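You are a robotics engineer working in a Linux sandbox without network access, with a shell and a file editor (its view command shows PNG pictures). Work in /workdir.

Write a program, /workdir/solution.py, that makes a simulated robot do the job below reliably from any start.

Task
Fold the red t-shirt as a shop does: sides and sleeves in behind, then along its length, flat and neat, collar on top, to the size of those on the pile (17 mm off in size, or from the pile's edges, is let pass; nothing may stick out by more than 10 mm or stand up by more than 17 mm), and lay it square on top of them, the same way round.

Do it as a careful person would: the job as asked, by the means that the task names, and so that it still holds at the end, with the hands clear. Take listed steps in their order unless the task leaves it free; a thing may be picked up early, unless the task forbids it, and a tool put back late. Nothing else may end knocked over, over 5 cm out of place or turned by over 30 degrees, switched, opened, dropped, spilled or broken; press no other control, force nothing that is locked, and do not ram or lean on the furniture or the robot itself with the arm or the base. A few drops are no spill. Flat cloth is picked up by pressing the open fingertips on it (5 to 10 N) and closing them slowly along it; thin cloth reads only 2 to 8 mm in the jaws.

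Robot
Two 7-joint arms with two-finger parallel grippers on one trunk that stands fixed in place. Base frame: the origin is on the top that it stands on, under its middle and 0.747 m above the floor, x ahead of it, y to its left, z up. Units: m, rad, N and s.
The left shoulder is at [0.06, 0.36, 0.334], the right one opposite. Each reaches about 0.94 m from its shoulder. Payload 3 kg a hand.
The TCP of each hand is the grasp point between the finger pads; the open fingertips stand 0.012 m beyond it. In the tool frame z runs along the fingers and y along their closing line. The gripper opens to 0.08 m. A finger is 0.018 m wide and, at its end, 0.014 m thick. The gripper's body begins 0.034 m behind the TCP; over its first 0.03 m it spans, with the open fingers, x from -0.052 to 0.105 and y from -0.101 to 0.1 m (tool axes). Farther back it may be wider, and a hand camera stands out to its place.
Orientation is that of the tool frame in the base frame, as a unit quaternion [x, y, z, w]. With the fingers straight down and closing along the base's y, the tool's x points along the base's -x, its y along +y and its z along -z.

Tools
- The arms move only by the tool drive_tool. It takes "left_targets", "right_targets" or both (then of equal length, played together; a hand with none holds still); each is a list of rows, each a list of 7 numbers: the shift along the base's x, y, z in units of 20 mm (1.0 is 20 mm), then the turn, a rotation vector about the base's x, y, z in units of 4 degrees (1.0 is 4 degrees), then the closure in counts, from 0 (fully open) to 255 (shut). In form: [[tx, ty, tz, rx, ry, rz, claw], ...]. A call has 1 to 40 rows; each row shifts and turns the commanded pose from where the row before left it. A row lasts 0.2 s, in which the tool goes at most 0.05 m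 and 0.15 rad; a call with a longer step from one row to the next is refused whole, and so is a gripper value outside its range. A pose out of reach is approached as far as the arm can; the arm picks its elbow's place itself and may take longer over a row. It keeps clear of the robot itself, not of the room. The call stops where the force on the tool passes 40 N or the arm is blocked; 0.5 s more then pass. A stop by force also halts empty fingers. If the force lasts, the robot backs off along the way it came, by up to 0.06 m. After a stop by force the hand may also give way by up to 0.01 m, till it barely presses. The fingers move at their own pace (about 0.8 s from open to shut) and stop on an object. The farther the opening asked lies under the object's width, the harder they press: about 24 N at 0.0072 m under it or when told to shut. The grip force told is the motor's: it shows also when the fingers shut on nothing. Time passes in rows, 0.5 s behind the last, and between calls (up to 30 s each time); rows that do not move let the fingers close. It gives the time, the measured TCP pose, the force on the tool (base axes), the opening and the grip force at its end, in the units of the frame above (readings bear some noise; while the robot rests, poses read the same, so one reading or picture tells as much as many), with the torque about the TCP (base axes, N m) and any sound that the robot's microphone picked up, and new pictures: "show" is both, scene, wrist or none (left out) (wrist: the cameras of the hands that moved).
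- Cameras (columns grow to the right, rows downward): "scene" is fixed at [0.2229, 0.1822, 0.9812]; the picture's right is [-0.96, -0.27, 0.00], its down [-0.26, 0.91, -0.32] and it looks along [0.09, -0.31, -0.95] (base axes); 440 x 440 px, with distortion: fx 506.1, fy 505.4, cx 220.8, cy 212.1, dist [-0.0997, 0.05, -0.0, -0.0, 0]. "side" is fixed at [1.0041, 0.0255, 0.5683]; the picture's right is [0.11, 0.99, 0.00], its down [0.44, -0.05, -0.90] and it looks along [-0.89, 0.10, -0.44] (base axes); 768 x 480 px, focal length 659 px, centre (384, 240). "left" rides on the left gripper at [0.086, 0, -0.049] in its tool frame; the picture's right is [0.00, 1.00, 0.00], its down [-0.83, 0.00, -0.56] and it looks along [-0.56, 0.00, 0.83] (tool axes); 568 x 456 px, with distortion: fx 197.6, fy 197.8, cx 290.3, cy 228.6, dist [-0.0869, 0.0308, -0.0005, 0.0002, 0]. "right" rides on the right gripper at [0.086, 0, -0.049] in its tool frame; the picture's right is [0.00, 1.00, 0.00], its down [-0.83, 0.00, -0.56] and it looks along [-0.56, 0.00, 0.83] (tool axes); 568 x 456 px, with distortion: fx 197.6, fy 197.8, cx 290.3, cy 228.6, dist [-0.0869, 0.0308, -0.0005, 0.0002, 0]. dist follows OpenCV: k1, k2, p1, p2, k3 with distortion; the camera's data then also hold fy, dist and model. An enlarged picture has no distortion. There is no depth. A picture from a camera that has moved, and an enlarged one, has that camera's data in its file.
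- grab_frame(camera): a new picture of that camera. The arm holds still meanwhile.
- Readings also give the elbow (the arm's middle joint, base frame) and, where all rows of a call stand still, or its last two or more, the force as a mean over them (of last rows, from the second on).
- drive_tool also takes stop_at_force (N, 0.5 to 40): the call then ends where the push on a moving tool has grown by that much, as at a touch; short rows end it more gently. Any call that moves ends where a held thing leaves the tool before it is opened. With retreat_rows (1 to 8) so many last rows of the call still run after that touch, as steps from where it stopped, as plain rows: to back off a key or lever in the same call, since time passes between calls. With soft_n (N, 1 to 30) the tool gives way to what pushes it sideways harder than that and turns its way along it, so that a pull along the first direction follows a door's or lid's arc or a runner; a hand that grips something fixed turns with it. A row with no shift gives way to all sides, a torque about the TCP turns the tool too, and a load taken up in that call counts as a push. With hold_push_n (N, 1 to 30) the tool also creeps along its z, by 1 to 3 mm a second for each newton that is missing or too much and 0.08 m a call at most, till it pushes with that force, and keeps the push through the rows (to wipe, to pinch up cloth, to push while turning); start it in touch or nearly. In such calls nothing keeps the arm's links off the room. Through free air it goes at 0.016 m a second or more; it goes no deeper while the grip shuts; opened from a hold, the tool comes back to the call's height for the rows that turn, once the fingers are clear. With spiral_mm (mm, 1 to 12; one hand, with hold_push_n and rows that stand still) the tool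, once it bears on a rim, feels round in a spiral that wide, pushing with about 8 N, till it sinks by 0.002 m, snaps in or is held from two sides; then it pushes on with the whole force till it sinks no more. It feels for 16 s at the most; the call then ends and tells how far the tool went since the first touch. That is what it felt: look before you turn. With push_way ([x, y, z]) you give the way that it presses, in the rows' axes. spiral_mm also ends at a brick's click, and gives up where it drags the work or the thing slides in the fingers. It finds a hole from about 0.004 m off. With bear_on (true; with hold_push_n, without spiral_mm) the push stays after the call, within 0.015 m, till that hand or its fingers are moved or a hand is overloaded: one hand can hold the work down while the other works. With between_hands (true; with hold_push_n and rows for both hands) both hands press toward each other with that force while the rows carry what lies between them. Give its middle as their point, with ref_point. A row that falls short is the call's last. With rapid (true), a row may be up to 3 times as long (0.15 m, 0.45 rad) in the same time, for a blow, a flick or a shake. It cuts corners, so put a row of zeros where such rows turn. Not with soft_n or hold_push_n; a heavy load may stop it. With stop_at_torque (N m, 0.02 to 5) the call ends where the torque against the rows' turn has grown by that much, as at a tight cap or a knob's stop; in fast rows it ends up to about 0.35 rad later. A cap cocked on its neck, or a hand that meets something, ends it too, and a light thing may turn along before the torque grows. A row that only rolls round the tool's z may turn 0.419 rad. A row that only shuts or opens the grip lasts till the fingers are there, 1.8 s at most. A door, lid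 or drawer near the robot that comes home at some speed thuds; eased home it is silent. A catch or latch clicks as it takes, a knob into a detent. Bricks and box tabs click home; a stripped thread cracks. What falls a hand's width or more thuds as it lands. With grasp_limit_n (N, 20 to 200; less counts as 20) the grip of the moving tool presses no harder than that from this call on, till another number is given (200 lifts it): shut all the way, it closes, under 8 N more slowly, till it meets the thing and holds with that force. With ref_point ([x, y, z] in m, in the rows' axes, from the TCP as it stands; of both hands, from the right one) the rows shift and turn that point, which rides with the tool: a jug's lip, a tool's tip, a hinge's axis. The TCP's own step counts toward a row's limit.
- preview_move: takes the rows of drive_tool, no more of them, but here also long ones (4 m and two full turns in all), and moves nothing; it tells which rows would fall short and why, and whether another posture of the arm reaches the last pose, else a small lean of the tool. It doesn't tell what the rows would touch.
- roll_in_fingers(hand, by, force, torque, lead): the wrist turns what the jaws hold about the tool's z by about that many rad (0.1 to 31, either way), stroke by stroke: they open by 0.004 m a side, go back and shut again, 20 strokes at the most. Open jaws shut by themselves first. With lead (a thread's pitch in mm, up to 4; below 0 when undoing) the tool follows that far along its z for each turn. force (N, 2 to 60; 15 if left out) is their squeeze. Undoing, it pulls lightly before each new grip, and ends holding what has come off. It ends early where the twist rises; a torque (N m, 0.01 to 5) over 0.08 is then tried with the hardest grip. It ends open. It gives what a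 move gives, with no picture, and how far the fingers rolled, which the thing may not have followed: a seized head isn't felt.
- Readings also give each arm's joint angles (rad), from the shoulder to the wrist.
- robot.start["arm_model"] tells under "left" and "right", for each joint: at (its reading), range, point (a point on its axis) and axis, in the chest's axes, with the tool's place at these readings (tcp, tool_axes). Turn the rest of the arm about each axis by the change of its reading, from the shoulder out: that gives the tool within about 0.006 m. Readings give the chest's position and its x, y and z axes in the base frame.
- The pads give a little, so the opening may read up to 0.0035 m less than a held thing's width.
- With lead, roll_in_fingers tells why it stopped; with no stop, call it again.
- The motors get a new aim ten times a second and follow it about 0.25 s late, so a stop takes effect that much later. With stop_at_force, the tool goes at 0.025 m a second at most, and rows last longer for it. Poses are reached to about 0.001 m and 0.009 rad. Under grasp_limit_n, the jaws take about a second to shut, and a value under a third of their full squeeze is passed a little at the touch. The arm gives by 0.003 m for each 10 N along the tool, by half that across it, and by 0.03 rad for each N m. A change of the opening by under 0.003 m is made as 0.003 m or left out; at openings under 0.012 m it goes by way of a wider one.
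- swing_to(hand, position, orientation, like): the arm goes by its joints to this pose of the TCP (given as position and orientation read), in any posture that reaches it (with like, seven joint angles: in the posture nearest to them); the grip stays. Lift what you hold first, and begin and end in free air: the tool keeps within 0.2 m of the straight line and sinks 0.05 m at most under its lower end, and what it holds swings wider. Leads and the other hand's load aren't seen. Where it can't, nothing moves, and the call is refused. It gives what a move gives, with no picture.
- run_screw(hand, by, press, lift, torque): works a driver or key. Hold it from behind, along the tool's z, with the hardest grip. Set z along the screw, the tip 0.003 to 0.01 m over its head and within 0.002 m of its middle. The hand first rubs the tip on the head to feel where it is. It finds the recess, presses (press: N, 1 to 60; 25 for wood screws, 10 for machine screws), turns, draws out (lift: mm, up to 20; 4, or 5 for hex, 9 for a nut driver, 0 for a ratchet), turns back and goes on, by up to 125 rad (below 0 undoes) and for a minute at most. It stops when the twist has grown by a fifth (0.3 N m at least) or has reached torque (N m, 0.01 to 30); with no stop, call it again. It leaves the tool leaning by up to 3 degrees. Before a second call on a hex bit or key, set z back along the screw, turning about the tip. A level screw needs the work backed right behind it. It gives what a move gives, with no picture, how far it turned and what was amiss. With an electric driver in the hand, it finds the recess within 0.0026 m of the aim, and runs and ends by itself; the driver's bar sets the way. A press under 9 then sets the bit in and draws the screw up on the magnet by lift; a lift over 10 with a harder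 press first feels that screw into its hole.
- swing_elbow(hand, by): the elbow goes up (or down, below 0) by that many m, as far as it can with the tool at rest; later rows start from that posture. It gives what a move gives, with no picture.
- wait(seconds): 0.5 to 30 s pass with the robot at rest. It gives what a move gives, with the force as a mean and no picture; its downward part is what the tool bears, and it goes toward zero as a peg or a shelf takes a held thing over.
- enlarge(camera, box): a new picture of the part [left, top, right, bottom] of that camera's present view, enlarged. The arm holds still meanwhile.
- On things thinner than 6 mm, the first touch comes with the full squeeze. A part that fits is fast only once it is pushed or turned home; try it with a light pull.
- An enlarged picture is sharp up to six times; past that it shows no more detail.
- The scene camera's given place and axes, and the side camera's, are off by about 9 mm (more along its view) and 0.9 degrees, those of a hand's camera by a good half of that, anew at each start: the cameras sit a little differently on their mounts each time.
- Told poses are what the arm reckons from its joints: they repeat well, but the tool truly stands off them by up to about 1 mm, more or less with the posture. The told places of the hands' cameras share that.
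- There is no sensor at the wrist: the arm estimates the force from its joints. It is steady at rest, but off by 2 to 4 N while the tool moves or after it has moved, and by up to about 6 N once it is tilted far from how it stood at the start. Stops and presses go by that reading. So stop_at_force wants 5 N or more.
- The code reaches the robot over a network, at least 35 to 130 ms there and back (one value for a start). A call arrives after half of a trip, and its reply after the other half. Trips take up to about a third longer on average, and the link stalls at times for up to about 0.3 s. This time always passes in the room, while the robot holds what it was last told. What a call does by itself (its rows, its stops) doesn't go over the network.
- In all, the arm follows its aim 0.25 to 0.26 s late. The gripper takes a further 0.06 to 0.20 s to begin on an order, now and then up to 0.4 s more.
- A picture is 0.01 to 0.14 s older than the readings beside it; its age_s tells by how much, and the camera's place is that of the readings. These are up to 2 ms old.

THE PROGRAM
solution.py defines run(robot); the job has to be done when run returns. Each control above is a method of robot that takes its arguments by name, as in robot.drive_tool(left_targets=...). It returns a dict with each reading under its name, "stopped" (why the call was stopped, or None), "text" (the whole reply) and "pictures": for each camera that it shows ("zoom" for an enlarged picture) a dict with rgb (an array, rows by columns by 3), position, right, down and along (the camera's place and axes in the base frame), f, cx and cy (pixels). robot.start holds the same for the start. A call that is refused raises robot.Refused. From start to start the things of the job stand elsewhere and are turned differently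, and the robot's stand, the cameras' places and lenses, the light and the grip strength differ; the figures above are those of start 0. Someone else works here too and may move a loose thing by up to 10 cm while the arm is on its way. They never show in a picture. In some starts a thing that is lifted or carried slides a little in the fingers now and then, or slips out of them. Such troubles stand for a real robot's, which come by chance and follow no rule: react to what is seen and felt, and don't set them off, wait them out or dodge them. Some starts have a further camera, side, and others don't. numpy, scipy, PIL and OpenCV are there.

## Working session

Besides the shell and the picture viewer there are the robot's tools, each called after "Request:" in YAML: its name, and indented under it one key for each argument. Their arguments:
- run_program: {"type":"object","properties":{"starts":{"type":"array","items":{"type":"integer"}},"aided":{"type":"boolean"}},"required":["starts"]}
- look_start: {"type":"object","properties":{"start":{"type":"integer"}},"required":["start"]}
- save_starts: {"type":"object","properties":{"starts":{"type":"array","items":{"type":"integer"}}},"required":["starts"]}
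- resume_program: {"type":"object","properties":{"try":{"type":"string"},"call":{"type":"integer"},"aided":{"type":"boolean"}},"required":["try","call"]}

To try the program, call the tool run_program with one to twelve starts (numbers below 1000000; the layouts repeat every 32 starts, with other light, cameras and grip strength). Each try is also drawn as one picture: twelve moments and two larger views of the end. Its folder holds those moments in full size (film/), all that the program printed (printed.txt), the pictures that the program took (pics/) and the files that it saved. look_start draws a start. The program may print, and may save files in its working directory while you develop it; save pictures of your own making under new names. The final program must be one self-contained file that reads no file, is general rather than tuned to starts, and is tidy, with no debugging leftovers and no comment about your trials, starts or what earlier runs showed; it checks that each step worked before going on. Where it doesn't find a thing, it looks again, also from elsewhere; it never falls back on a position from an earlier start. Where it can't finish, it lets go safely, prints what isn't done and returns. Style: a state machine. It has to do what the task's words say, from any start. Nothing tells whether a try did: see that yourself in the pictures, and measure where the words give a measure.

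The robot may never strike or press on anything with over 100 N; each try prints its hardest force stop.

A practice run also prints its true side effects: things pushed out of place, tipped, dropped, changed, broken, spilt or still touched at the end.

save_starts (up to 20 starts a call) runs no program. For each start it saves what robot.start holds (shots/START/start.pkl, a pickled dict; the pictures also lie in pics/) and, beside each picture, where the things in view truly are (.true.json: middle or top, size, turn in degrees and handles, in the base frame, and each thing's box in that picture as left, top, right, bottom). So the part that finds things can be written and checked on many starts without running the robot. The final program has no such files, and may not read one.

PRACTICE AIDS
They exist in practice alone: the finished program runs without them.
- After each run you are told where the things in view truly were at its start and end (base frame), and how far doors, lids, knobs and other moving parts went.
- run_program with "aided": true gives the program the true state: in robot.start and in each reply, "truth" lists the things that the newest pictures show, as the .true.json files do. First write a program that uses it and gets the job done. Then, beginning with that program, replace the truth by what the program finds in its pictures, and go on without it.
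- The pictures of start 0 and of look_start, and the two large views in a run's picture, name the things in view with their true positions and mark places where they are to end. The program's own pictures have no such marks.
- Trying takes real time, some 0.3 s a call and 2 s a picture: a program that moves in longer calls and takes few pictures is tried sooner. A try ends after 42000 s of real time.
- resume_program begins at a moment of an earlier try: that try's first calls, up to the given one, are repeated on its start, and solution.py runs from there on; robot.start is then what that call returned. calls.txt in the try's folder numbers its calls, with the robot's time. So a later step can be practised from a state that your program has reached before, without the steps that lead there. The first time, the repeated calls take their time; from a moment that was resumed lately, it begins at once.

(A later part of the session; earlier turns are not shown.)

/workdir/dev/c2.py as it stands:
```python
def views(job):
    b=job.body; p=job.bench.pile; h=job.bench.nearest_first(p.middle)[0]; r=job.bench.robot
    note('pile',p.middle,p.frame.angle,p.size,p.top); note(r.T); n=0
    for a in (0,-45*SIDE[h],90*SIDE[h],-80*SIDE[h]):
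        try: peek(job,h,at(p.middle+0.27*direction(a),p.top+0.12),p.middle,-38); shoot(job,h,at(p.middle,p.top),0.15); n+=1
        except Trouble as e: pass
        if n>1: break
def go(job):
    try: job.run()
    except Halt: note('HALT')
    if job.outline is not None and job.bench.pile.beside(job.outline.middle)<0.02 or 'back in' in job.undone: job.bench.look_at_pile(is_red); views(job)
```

View /workdir/v/a.png

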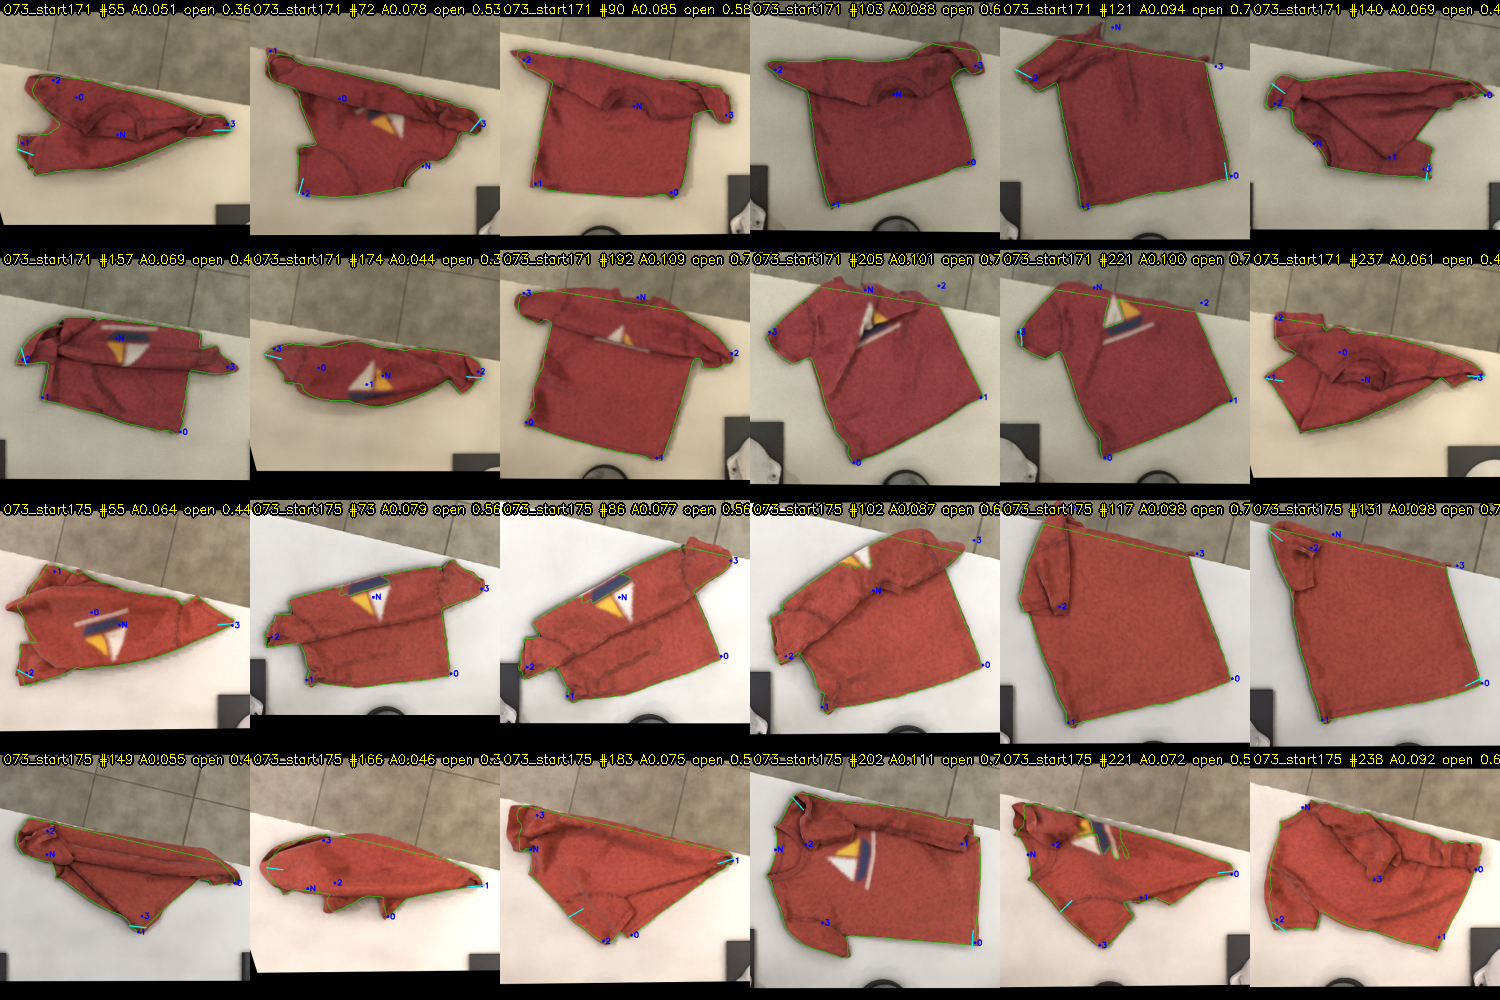

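```bash
mkdir -p /tmp/w; cd /workdir/dev; ls; wc -l m*.py c2.py; cat m00_head.py m10_motion.py
```

```text
all.sh
base0.py
c1.py
c10.py
c11.py
c2.py
c3.py
c4.py
c5.py
c6.py
c7.py
c8.py
c9.py
calls.py
ce.py
ce2.py
cs.py
ct.py
ct2.py
dbg.py
dry.py
e1.py
e10.py
e11.py
e12.py
e13.py
e14.py
e15.py
e16.py
e17.py
e18.py
e19.py
e2.py
e20.py
e3.py
e4.py
e5.py
e6.py
e7.py
e8.py
e9.py
e_.py
ed.py
edges.pkl
fake.py
fin.py
fo.py
fs.py
hem.py
kin0.py
lay2.py
lays.py
ld.py
lm.py
m00_head.py
m10_motion.py
m20_camera.py
m30_sight.py
m40_hands.py
m50_job.py
map1.py
mk.py
mk.sh
mkl.py
old
old_laying_fold.txt
old_laying_side.txt
old_m50_hemfold.txt
ov.py
pc.py
pk.py
place.py
pr.py
ps.py
r.sh
rect.py
rope.py
sheet.py
show.sh
sm.sh
some.sh
st.py
t1.py
t10.py
t2.py
t3.py
t4.py
t5.py
t6.py
t7.py
t8.py
t9.py
top.py
truth0.pkl
v5.sh
vis.py
world.py
x_dev.py
x_exp.py
x_run.py
zs.py
    64 m00_head.py
   448 m10_motion.py
   109 m20_camera.py
   296 m30_sight.py
   484 m40_hands.py
   615 m50_job.py
    12 map1.py
    10 mk.py
    13 mkl.py
    11 c2.py
  2062 total
import copy
import itertools
import math

import cv2
import numpy as np
from scipy import ndimage, optimize
from scipy.spatial.transform import Rotation

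HANDS = ("left", "right")
OTHER = {"left": "right", "right": "left"}
SIDE = {"left": 1.0, "right": -1.0}
UP = np.array([0.0, 0.0, 1.0])
SHUT = 255


class Trouble(Exception):
    """A step did not work out; the message says what is amiss."""


class NoWay(Trouble):
    """A planned move is out of reach or not clear."""


class Lost(Trouble):
    """The t-shirt is not where the hands look for it."""


class Untidy(Trouble):
    """The folds came out so badly that the t-shirt has to be spread out again."""


def unit(v):
    v = np.asarray(v, float)
    return v / max(np.linalg.norm(v), 1e-9)


def norm(v):
    return float(np.linalg.norm(v))


def perp(v):
    return np.array([-v[1], v[0]])


def heading(v):
    return math.degrees(math.atan2(v[1], v[0]))


def direction(degrees):
    return np.array([math.cos(math.radians(degrees)), math.sin(math.radians(degrees))])


def wrap(degrees):
    return (degrees + 180.0) % 360.0 - 180.0


def at(xy, z):
    return np.array([xy[0], xy[1], z], float)


def claw_for(opening):
    return max(0, round(SHUT * (1.0 - opening / 0.08)))



# ----------------------------------------------------------------------------------------------
# Arms: kinematics, clearance and motion
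#
# A pose is six numbers: the place of the fingertips, then yaw, pitch and roll in degrees. With all
# angles zero the fingers point down and close along y, and the camera is on the side of the robot.
# Pitch tips the wrist away from the camera, roll tips it along the closing line.
# ----------------------------------------------------------------------------------------------

FINGER_END = 0.012
FINGERS_DOWN = np.diag([-1.0, 1.0, -1.0])
# Balls round the wrist, gripper, camera and fingers, in the tool frame: x, y, z, radius.
HAND_BALLS = np.array([
    [0, 0, -0.235, 0.055], [0, 0, -0.185, 0.055], [0, 0, -0.13, 0.062],
    [0, 0.07, -0.068, 0.038], [0, -0.07, -0.068, 0.038], [0, 0.025, -0.068, 0.038],
    [0, -0.025, -0.068, 0.038], [-0.032, 0, -0.066, 0.026], [0.05, 0, -0.08, 0.025],
    [0.086, 0, -0.058, 0.025], [0, 0.03, -0.015, 0.024], [0, -0.03, -0.015, 0.024]])
# The lowest corners of the gripper's body and camera, in the tool frame.
HAND_CORNERS = np.array([[x, side * y, -0.034] for side in (1, -1)
                         for x, y in ((-0.052, 0.02), (-0.025, 0.1), (0.025, 0.1), (0.105, 0.025))])
LINK_RADII = np.array([0.085, 0.075, 0.07, 0.07, 0.07, 0.068, 0.068, 0.068, 0.065] + [0.052] * 6)
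BALL_RADII = np.concatenate([LINK_RADII, HAND_BALLS[:, 3]])
BALL_LINKS = [0, 0, 0, 0, 1, 1, 2, 2, 3] + [4] * 6 + [6] * len(HAND_BALLS)
COLUMN, MOVING, HAND = slice(0, 4), slice(4, None), slice(len(LINK_RADII), None)
# The camera mast on the robot's stand, as balls: x, y, z, radius.
MAST_BALLS = np.array([[0, 0, 0.03, 0.06], [0.03, 0, 0.09, 0.04]]
                      + [[-0.02 - 0.1 * z, 0, z, 0.04] for z in np.arange(0.12, 0.95, 0.07)])


def rotation(poses):
    """Orientation matrices of poses."""
    angles = np.asarray(poses)[..., 3:] * [1, 1, -1]
    matrices = Rotation.from_euler("ZYX", angles.reshape(-1, 3), degrees=True).as_matrix() @ FINGERS_DOWN
    return matrices.reshape(angles.shape[:-1] + (3, 3))


def ball_gap(a, radii_a, b, radii_b):
    """Least gap between two sets of balls; leading axes are kept."""
    square = (a * a).sum(-1)[..., :, None] + (b * b).sum(-1)[..., None, :] - 2 * a @ np.swapaxes(b, -1, -2)
    return (np.sqrt(np.maximum(square, 0)) - radii_a[:, None] - radii_b).min(axis=(-1, -2))


class Arm:
    """Kinematics of one arm, from the model that the robot tells. Works on many postures at once."""

    def __init__(self, model, chest):
        self.zero = np.array(model["at"])
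        self.limits = np.array(model["range"])
        self.limits[3, 0] = 0.75  # a stretched elbow counts as the joint's end
        points, axes = np.array(model["point"]) + chest, np.array([unit(a) for a in model["axis"]])
        self.foot, self.sense = points[0, :2], np.sign(axes[0, 2])
        self.joints = np.stack([np.c_[points, np.ones(7)], np.c_[axes, np.zeros(7)]], -1)
        self.twists = np.zeros((7, 4, 4))
        self.twists[:, :3, :3] = np.cross(np.eye(3), axes[:, None])
        self.twists[:, :3, 3] = np.cross(points, axes)
        self.squares = self.twists @ self.twists
        self.tool = np.eye(4)
        self.tool[:3, :3] = Rotation.from_matrix(np.array(model["tool_axes"]).T).as_matrix()
        self.tool[:3, 3] = np.array(model["tcp"]) + chest
        shoulder, elbow, wrist = points[1], points[3], points[4]
        fore = axes[4] * np.sign(axes[4] @ (wrist - elbow))
        balls = [at(shoulder, 0.08), at(shoulder, 0.2), shoulder + 0.055 * axes[1], shoulder - 0.055 * axes[1],
                 (shoulder + points[2]) / 2, 0.8 * points[2] + 0.2 * shoulder,
                 elbow + 0.045 * axes[3], elbow - 0.045 * axes[3], wrist - 0.27 * fore]
        balls += [wrist - back * fore + side * wide * axes[5]
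                  for back, wide in ((0.17, 0.05), (0.085, 0.065), (0.0, 0.065)) for side in (1, -1)]
        balls += list(self.tool[:3, 3] + HAND_BALLS[:, :3] @ self.tool[:3, :3].T)
        self.ball_points = np.c_[balls, np.ones(len(balls))][..., None]

    def frames(self, q):
        turned = (q - self.zero)[..., None, None]
        frames = np.eye(4) + np.sin(turned) * self.twists + (1 - np.cos(turned)) * self.squares
        for i in range(1, 7):
            frames[..., i, :, :] = frames[..., i - 1, :, :] @ frames[..., i, :, :]
        return frames

    def balls(self, q):
        return (self.frames(q)[..., BALL_LINKS, :3, :] @ self.ball_points)[..., 0]

    def slack(self, q):
        """How far each joint is from its nearer end, and the arm from having shoulder and wrist straight at once."""
        bent = 0.6 * np.hypot(q[..., 1:2], q[..., 5:6]) + 0.04
        return np.concatenate([np.minimum(q - self.limits[:, 0], self.limits[:, 1] - q), bent], -1)

    def follow(self, q, paths, rounds):
        """Joint angles along paths of poses, reached by the least joint motion as the robot does it."""
        rots = rotation(paths)
        places = paths[..., :3] - FINGER_END * rots[..., 2]
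        q = np.tile(q, (len(paths), 1))
        joints, misses = np.empty(paths.shape[:2] + (7,)), np.empty(paths.shape[:2])
        for step in range(paths.shape[1]):
            for _ in range(rounds):
                frames = self.frames(q)
                tool = frames[:, 6] @ self.tool
                spin = rots[:, step] @ np.swapaxes(tool[:, :3, :3], 1, 2)
                error = np.concatenate([places[:, step] - tool[:, :3, 3],
                                        (spin[:, [2, 0, 1], [1, 2, 0]] - spin[:, [1, 2, 0], [2, 0, 1]]) / 2], 1)
                lines = frames[:, :, :3] @ self.joints
                lever, axes = tool[:, None, :3, 3] - lines[..., 0], lines[..., 1]
                jacobian = np.concatenate([axes[..., [1, 2, 0]] * lever[..., [2, 0, 1]]
                                           - axes[..., [2, 0, 1]] * lever[..., [1, 2, 0]], axes], 2)
                pull = np.linalg.solve(np.swapaxes(jacobian, 1, 2) @ jacobian + 1e-4 * np.eye(6), error[..., None])
                q = q + np.clip((jacobian @ pull)[..., 0], -0.6, 0.6)
            joints[:, step], misses[:, step] = q, np.linalg.norm(error, axis=1)
        return joints, misses

    def posture(self, pose, swivel=0.0):
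        """Easy joint angles for a pose, with the elbow swung aside by about so many rad."""
        bearing = heading(pose[:2] - self.foot)
        roll = self.limits[6].mean() + math.radians(
            wrap(self.sense * (bearing - pose[3]) - math.degrees(self.limits[6].mean())))
        seed = np.array([self.sense * math.radians(bearing) - 0.9 * swivel, 0.3, swivel, 2.2, 0.0, 1.0, roll])
        return self.follow(seed, pose[None, None], 12)[0][0, 0]


class Way:
    """A waypoint of one hand.

    Without a place the hand stays where it is. Without a yaw it keeps the one it has, plus spin.
    give tells by how many degrees yaw, pitch and roll may depart from these wishes at little cost;
    with give=None the whole orientation stays as it was, but for spin. lean tips the wrist along
    the base's x and y by so many degrees, whatever the yaw.
    """

    def __init__(self, tip=None, yaw=None, pitch=0.0, roll=0.0, give=None, spin=0.0, lean=(0.0, 0.0),
                 claw=None, rows=1, speed=0.24):
        self.tip, self.yaw, self.pitch, self.roll, self.give = tip, yaw, pitch, roll, give
        self.spin, self.lean, self.claw, self.rows, self.speed = spin, lean, claw, rows, speed


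EXACT, FREE = (0, 0, 0), (60, 40, 30)
# First guesses of the search for orientations: shares of the give in yaw, pitch and roll of both hands.
SCATTER = np.random.default_rng(0).normal(0.0, 0.5, (48, 6))


def rest_place(hand):
    return np.array([0.42, 0.2 * SIDE[hand], 0.36])


class Stance:
    """What a hand is told, and the joint angles that go with it."""

    def __init__(self, pose, claw, q):
        self.pose, self.claw, self.q = pose, claw, q


class Plan:
    """The chosen one of several moves: its number, cost and waypoints, and the stances at the first of them."""

    def __init__(self, index, cost, ways, first):
        self.index, self.cost, self.ways, self.first = index, cost, ways, first


class Body:
    """Moves the hands along waypoints, choosing their orientations so that the arms reach and keep clear."""

    def __init__(self, robot):
        self.robot = robot
        chest = np.array(robot.start["chest position"])
        self.arms = {h: Arm(robot.start["arm_model"][h], chest) for h in HANDS}
        self.walls = [(np.array([-1.0, 0.0]), 0.2)]
        self.table = 0.0
        self.pile = None
        self.last = robot.start
        self.now = {h: Stance(np.zeros(6), 0 if self.opening(h) > 0.02 else SHUT, None) for h in HANDS}
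        self.take_reading(robot.start, HANDS)

    def opening(self, hand):
        return self.last[hand + "_opening"]

    def measured(self, hand):
        """The pose that the hand has, as against the one it is told."""
        matrix = Rotation.from_quat(self.last[hand + "_orientation"]).as_matrix()
        yaw, pitch, roll = Rotation.from_matrix(matrix @ FINGERS_DOWN).as_euler("ZYX", degrees=True)
        return np.r_[self.last[hand + "_position"] + FINGER_END * matrix[:, 2], yaw, pitch, -roll]

    def tip(self, hand):
        return self.measured(hand)[:3]

    def fell_short(self):
        return "out of reach" in self.last["text"]

    def take_reading(self, reply, reset=()):
        self.last = reply
        for hand, old in self.now.items():
            pose = old.pose
            if hand in reset:
                pose = self.measured(hand)
                pose[3] = old.pose[3] + wrap(pose[3] - old.pose[3])
            self.now[hand] = Stance(pose, old.claw, np.array(reply[hand + "_joint angles"]))

    def room(self, balls):
        """The gaps from an arm's balls to the walls, to the mast and from its hand to its own column."""
        moving, radii = balls[..., MOVING, :], BALL_RADII[MOVING]
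        gaps = [(far - moving[..., :2] @ normal - radii).min(-1) for normal, far in self.walls]
        gaps.append(ball_gap(moving, radii, MAST_BALLS[:, :3], MAST_BALLS[:, 3]))
        gaps.append(ball_gap(balls[..., HAND, :], BALL_RADII[HAND], balls[..., COLUMN, :], BALL_RADII[COLUMN]))
        return np.stack(gaps, -1)

    def margins(self, paths, start, rounds):
        """Follows paths on the model. Gives the joint angles and, for each step, what is left to each limit."""
        joints, balls, left = {}, {}, {}
        for hand, arm in self.arms.items():
            if hand not in paths:
                balls[hand] = arm.balls(start[hand].q)
                continue
            q, misses = arm.follow(start[hand].q, paths[hand], rounds)
            joints[hand], balls[hand] = q, arm.balls(q)
            corners = paths[hand][..., None, :3] + (HAND_CORNERS - FINGER_END * UP) @ np.swapaxes(
                rotation(paths[hand]), -1, -2)
            floor = corners[..., 2] - np.minimum(self.table, paths[hand][..., 2:3])
            if self.pile is not None:
                floor = np.minimum(floor, self.pile.distance(corners))
            left.update({(hand, "reach"): arm.slack(q), (hand, "aim"): -misses[..., None],
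                         (hand, "room"): self.room(balls[hand]), (hand, "floor"): floor})
        left["other", "room"] = ball_gap(balls["left"], BALL_RADII, balls["right"], BALL_RADII)[..., None]
        return joints, left

    def keys(self, hand, pose, ways):
        """The wished poses from this one on, and for each open choice how it changes them."""
        poses, choices = [pose], []
        for i, way in enumerate(ways, 1):
            pose = pose.copy()
            pose[:3] = pose[:3] if way.tip is None else way.tip
            pose[3] = (pose[3] if way.yaw is None else way.yaw) + way.spin
            if way.give is not None:
                outward = pose[:2] - self.arms[hand].foot
                lean = np.interp(norm(outward), [0.15, 0.22, 0.32, 0.45, 0.7, 0.8, 0.9], [40, 28, 14, 0, 0, -15, -45])
                easy = lean * direction(heading(outward) - pose[3]) * (np.array(way.give[1:]) >= 20)
                pose[4:] = easy + [way.pitch, way.roll] + norm(way.lean) * direction(heading(way.lean) - pose[3])
                for column, give in enumerate(way.give, 3):
                    if give:
                        effect = np.zeros((len(ways) + 1, 6))
                        for j in range(i, len(ways) + 1):
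                            later = ways[j - 1]
                            if j > i and (later.yaw is not None if column == 3 else later.give is not None):
                                break
                            effect[j, column] = give
                        choices.append((column - 3, effect))
            poses.append(pose)
        return np.array(poses), choices

    @staticmethod
    def blend(counts):
        """The matrix that spreads key poses evenly over so many steps each."""
        marks = np.concatenate([i + np.arange(1, n + 1) / n for i, n in enumerate(counts)])
        return np.maximum(0, 1 - np.abs(marks[:, None] - np.arange(len(counts) + 1)))

    @staticmethod
    def evened(ways):
        length = max(len(w) for w in ways.values())
        return {h: list(w) + [Way()] * (length - len(w)) for h, w in ways.items()}

    def arrange(self, ways, start=None, rounds=7):
        """Settles the open orientations. Gives the cost and waypoints with nothing left open."""
        start, ways = start or self.now, self.evened(ways)
        keys, effects = {}, []
        for hand in ways:
            keys[hand], choices = self.keys(hand, start[hand].pose, ways[hand])
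            effects += [(hand, *choice) for choice in choices]
        count = len(effects)
        basis = {h: np.array([e * (owner == h) for owner, _, e in effects]).reshape(count, *keys[h].shape) for h in ways}
        steps = np.max([np.maximum(np.linalg.norm(np.diff(k[:, :3], axis=0), axis=1) / 0.07,
                                   np.abs(np.diff(k[:, 3:], axis=0)).max(axis=1) / 25) for k in keys.values()], axis=0)
        opened = np.any([[bool(w.give and any(w.give)) for w in ways[h]] for h in ways], axis=0)
        blend = self.blend(np.maximum(np.ceil(steps), 1 + opened).astype(int))
        wanted = {"reach": (0.18, 0.06), "aim": (-0.02, 0.01), "room": (0.035, 0.012), "floor": (0.014, 0.005)}

        def strains(x):
            paths = {h: blend @ (keys[h] + np.tensordot(x, basis[h], 1)) for h in ways}
            joints, left = self.margins(paths, start, 2)
            parts = [np.maximum(0, wanted[kind][0] - value) / wanted[kind][1] for (_, kind), value in left.items()]
            for hand, q in joints.items():
                parts += [np.diff(q, axis=1) / 1.2, q[:, -1:, 2] / 1.5]
            return np.concatenate([x] + [p.reshape(len(x), -1) for p in parts], axis=1)

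        x = np.zeros(count)
        cost = float((strains(x[None]) ** 2).sum())
        if cost > 12 and count:
            groups = [3 * HANDS.index(hand) + column for hand, column, _ in effects]
            trials = np.vstack([x, SCATTER[:, groups]])
            costs = (strains(trials) ** 2).sum(axis=1)
            x, cost = trials[costs.argmin()], float(costs.min())
        for _ in range(rounds if count and cost > 1 else 0):
            probe = strains(x + np.vstack([np.zeros(count), 0.02 * np.eye(count)]))
            slope = (probe[1:] - probe[0]) / 0.02
            trials = np.array([x - np.linalg.solve(slope @ slope.T + damping * np.eye(count), slope @ probe[0])
                               for damping in (0.0, 1.0, 4.0, 16.0, 64.0, 256.0, 2000.0, 20000.0)])
            costs = (strains(trials) ** 2).sum(axis=1)
            gain = cost - costs.min()
            if gain > 0:
                x, cost = trials[costs.argmin()], float(costs.min())
            if gain < 0.05 + 0.01 * cost:
                break
        settled = {}
        for hand in ways:
            poses = (keys[hand] + np.tensordot(x, basis[hand], 1))[1:]
            settled[hand] = [Way(p[:3], *p[3:], EXACT, claw=w.claw, rows=w.rows, speed=w.speed)
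                             for p, w in zip(poses, ways[hand])]
        return cost, settled

    def rows(self, ways, start=None, strict=False):
        """One stance for each row of the move, checked on the model. Raises NoWay.

        Unless strict, a limit that is passed already at the start may stay so.
        """
        start, ways = start or self.now, self.evened(ways)
        keys = {h: self.keys(h, start[h].pose, w)[0] for h, w in ways.items()}
        counts = np.max([[max(way.rows, norm(step[:3]) / (0.2 * way.speed), norm(step[3:]) / 8.0) - 1e-6
                          for way, step in zip(ways[h], np.diff(keys[h], axis=0))] for h in ways], axis=0)
        counts = np.ceil(counts).astype(int)
        paths = {h: np.vstack([k[:1], self.blend(counts) @ k])[None] for h, k in keys.items()}
        joints, left = self.margins(paths, start, 3 if strict else 7)
        least = {"reach": (0.03, 0.01), "aim": (-0.006, 0.0), "room": (0.008, 0.002), "floor": (0.002, 0.002)}
        for (hand, kind), value in left.items():
            bound, play = least[kind] if strict or hand != "other" else (0.0, 0.002)
            short = (value[0] < (bound if strict else np.minimum(bound, value[0, 0] - play))).any(axis=1)
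            if short.any():
                place = paths.get(hand, next(iter(paths.values())))[0, short.argmax(), :3]
                raise NoWay(f"not enough {kind} for the {hand} arm near {np.round(place, 2)}")
        stances = {}
        for hand in ways:
            claw, claws = start[hand].claw, []
            for way, n in zip(ways[hand], counts):
                claw = claw if way.claw is None else way.claw
                claws += [claw] * n
            stances[hand] = [Stance(*s) for s in zip(paths[hand][0, 1:], claws, joints[hand][0, 1:])]
        return stances

    def foresee(self, ways, start=None):
        """The stances of both hands after these waypoints. Raises NoWay."""
        start = start or self.now
        stances = self.rows(ways, start)
        return {h: stances[h][-1] if h in stances else start[h] for h in HANDS}

    def plan(self, options, enough=14.0):
        """Chooses among moves that begin with the hands empty: a later one only where it is much easier. Raises NoWay."""
        best, why = None, NoWay("there is no move to choose from")
        for swivel in (0.0, 0.5, -0.5):
            for index, ways in enumerate(options):
                start = dict(self.now)
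                for hand, (first, *_) in ways.items():
                    pose = self.keys(hand, start[hand].pose, [first])[0][1]
                    start[hand] = Stance(pose, start[hand].claw, self.arms[hand].posture(pose, swivel))
                cost, settled = self.arrange(ways, start)
                if best is None or cost < 0.8 * best.cost:
                    try:
                        start = self.foresee({h: w[:1] for h, w in settled.items()}, start)
                        self.rows(settled, start, strict=True)
                    except NoWay as refusal:
                        why = refusal
                        continue
                    best = Plan(index, cost, settled, {h: start[h] for h in ways})
                    if cost < enough:
                        return best
            if best is not None and best.cost < 4 * enough:
                break
        if best is None:
            raise why
        return best

    def swing_room(self, stances, order):
        """The least clearance while the arms swing by their joints to these stances, one after the other."""
        now, gaps = dict(self.now), []
        for hand in order:
            balls = self.arms[hand].balls(np.linspace(now[hand].q, stances[hand].q, 14)[1:])
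            others = self.arms[OTHER[hand]].balls(now[OTHER[hand]].q)
            gaps += [self.room(balls).min(), ball_gap(balls, BALL_RADII, others, BALL_RADII).min(),
                     (balls[:, HAND, 2] - BALL_RADII[HAND]).min() - self.table - 0.05]
            if self.pile is not None:
                gaps.append((self.pile.distance(balls[:, HAND]) - BALL_RADII[HAND]).min())
            now[hand] = stances[hand]
        return min(gaps)

    def swing_route(self, first):
        """Stances from which the hands can go straight to these, and the order to swing there in; None if there are none."""
        middle = np.mean([stance.pose[:3] for stance in first.values()], axis=0)
        for apart, back, up in ((0, 0, 0), (0.05, 0, 0.12), (0.12, 0, 0.2), (0.1, 0.5, 0.1), (0, 1, 0), (0.1, 1, 0.1)):
            ways = {h: [Way((1 - back) * s.pose[:3] + back * rest_place(h) + apart * unit(s.pose[:3] - middle) + up * UP)]
                    for h, s in first.items()}
            try:
                stances = self.foresee(ways, {**self.now, **first})
            except NoWay:
                continue
            order = max(itertools.permutations(first), key=lambda hands: self.swing_room(stances, hands))
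            if self.swing_room(stances, order) > 0.003:
                return stances, order
        return None

    def begin(self, plan):
        """Takes the hands to a plan's first waypoints: straight where that leaves the arms at ease, else by swings."""
        for hand, stance in plan.first.items():
            self.now[hand].pose[3] += 360 * round((stance.pose[3] - self.now[hand].pose[3]) / 360)
        route, first = self.swing_route(plan.first), {h: w[:1] for h, w in plan.ways.items()}
        try:
            self.rows(plan.ways)
            if route is None or self.arrange(plan.ways)[0] < 1.3 * plan.cost + 8:
                return self.move(first)
        except NoWay:
            if route is None:
                raise
        stopped = self.swing(*route)
        arrived = all(norm(self.now[h].pose[:3] - w[0].tip) < 0.005 for h, w in first.items())
        return stopped if stopped or arrived else self.move(first)

    def swing(self, stances, order):
        for hand in order:
            pose, matrix = stances[hand].pose, rotation(stances[hand].pose)
            try:
                reply = self.robot.swing_to(hand=hand, position=(pose[:3] - FINGER_END * matrix[:, 2]).tolist(),
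                                            orientation=Rotation.from_matrix(matrix).as_quat().tolist(),
                                            like=stances[hand].q.tolist())
            except self.robot.Refused as refusal:
                raise NoWay(f"the {hand} arm can't swing there") from refusal
            self.now[hand].pose = pose.copy()
            self.take_reading(reply, (hand,))
            if reply["stopped"]:
                return reply["stopped"]
        return None

    def move(self, ways, **options):
        """Drives the hands along the waypoints. Gives the reason where the move was stopped, else None."""
        if any(w.give and any(w.give) for hand in ways for w in ways[hand]):
            ways = self.arrange(ways)[1]
        stances = self.rows(ways)
        length = len(next(iter(stances.values())))
        for first in range(0, length, 40):
            call = {k: v for k, v in options.items() if k != "show" or first + 40 >= length}
            for hand in ways:
                part = [self.now[hand]] + stances[hand][first:first + 40]
                poses = np.array([s.pose for s in part])
                rots = rotation(poses)
                shifts = np.diff(poses[:, :3] - FINGER_END * rots[..., 2], axis=0)
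                spins = Rotation.from_matrix(rots[1:] @ np.swapaxes(rots[:-1], 1, 2)).as_rotvec()
                if np.linalg.norm(shifts, axis=1).max() > 0.0499 or np.linalg.norm(spins, axis=1).max() > 0.149:
                    call["rapid"] = True
                call[hand + "_targets"] = [[*map(float, shift / 0.02), *map(float, np.degrees(spin) / 4), int(s.claw)]
                                           for shift, spin, s in zip(shifts, spins, part[1:])]
                self.now[hand] = part[-1]
            reply = self.robot.drive_tool(**call)
            self.take_reading(reply, [h for h in ways if reply["stopped"] or f"{h} hand out of reach" in reply["text"]])
            if reply["stopped"]:
                return reply["stopped"]
        return None

    def wait(self, seconds):
        self.take_reading(self.robot.wait(seconds=seconds))
```

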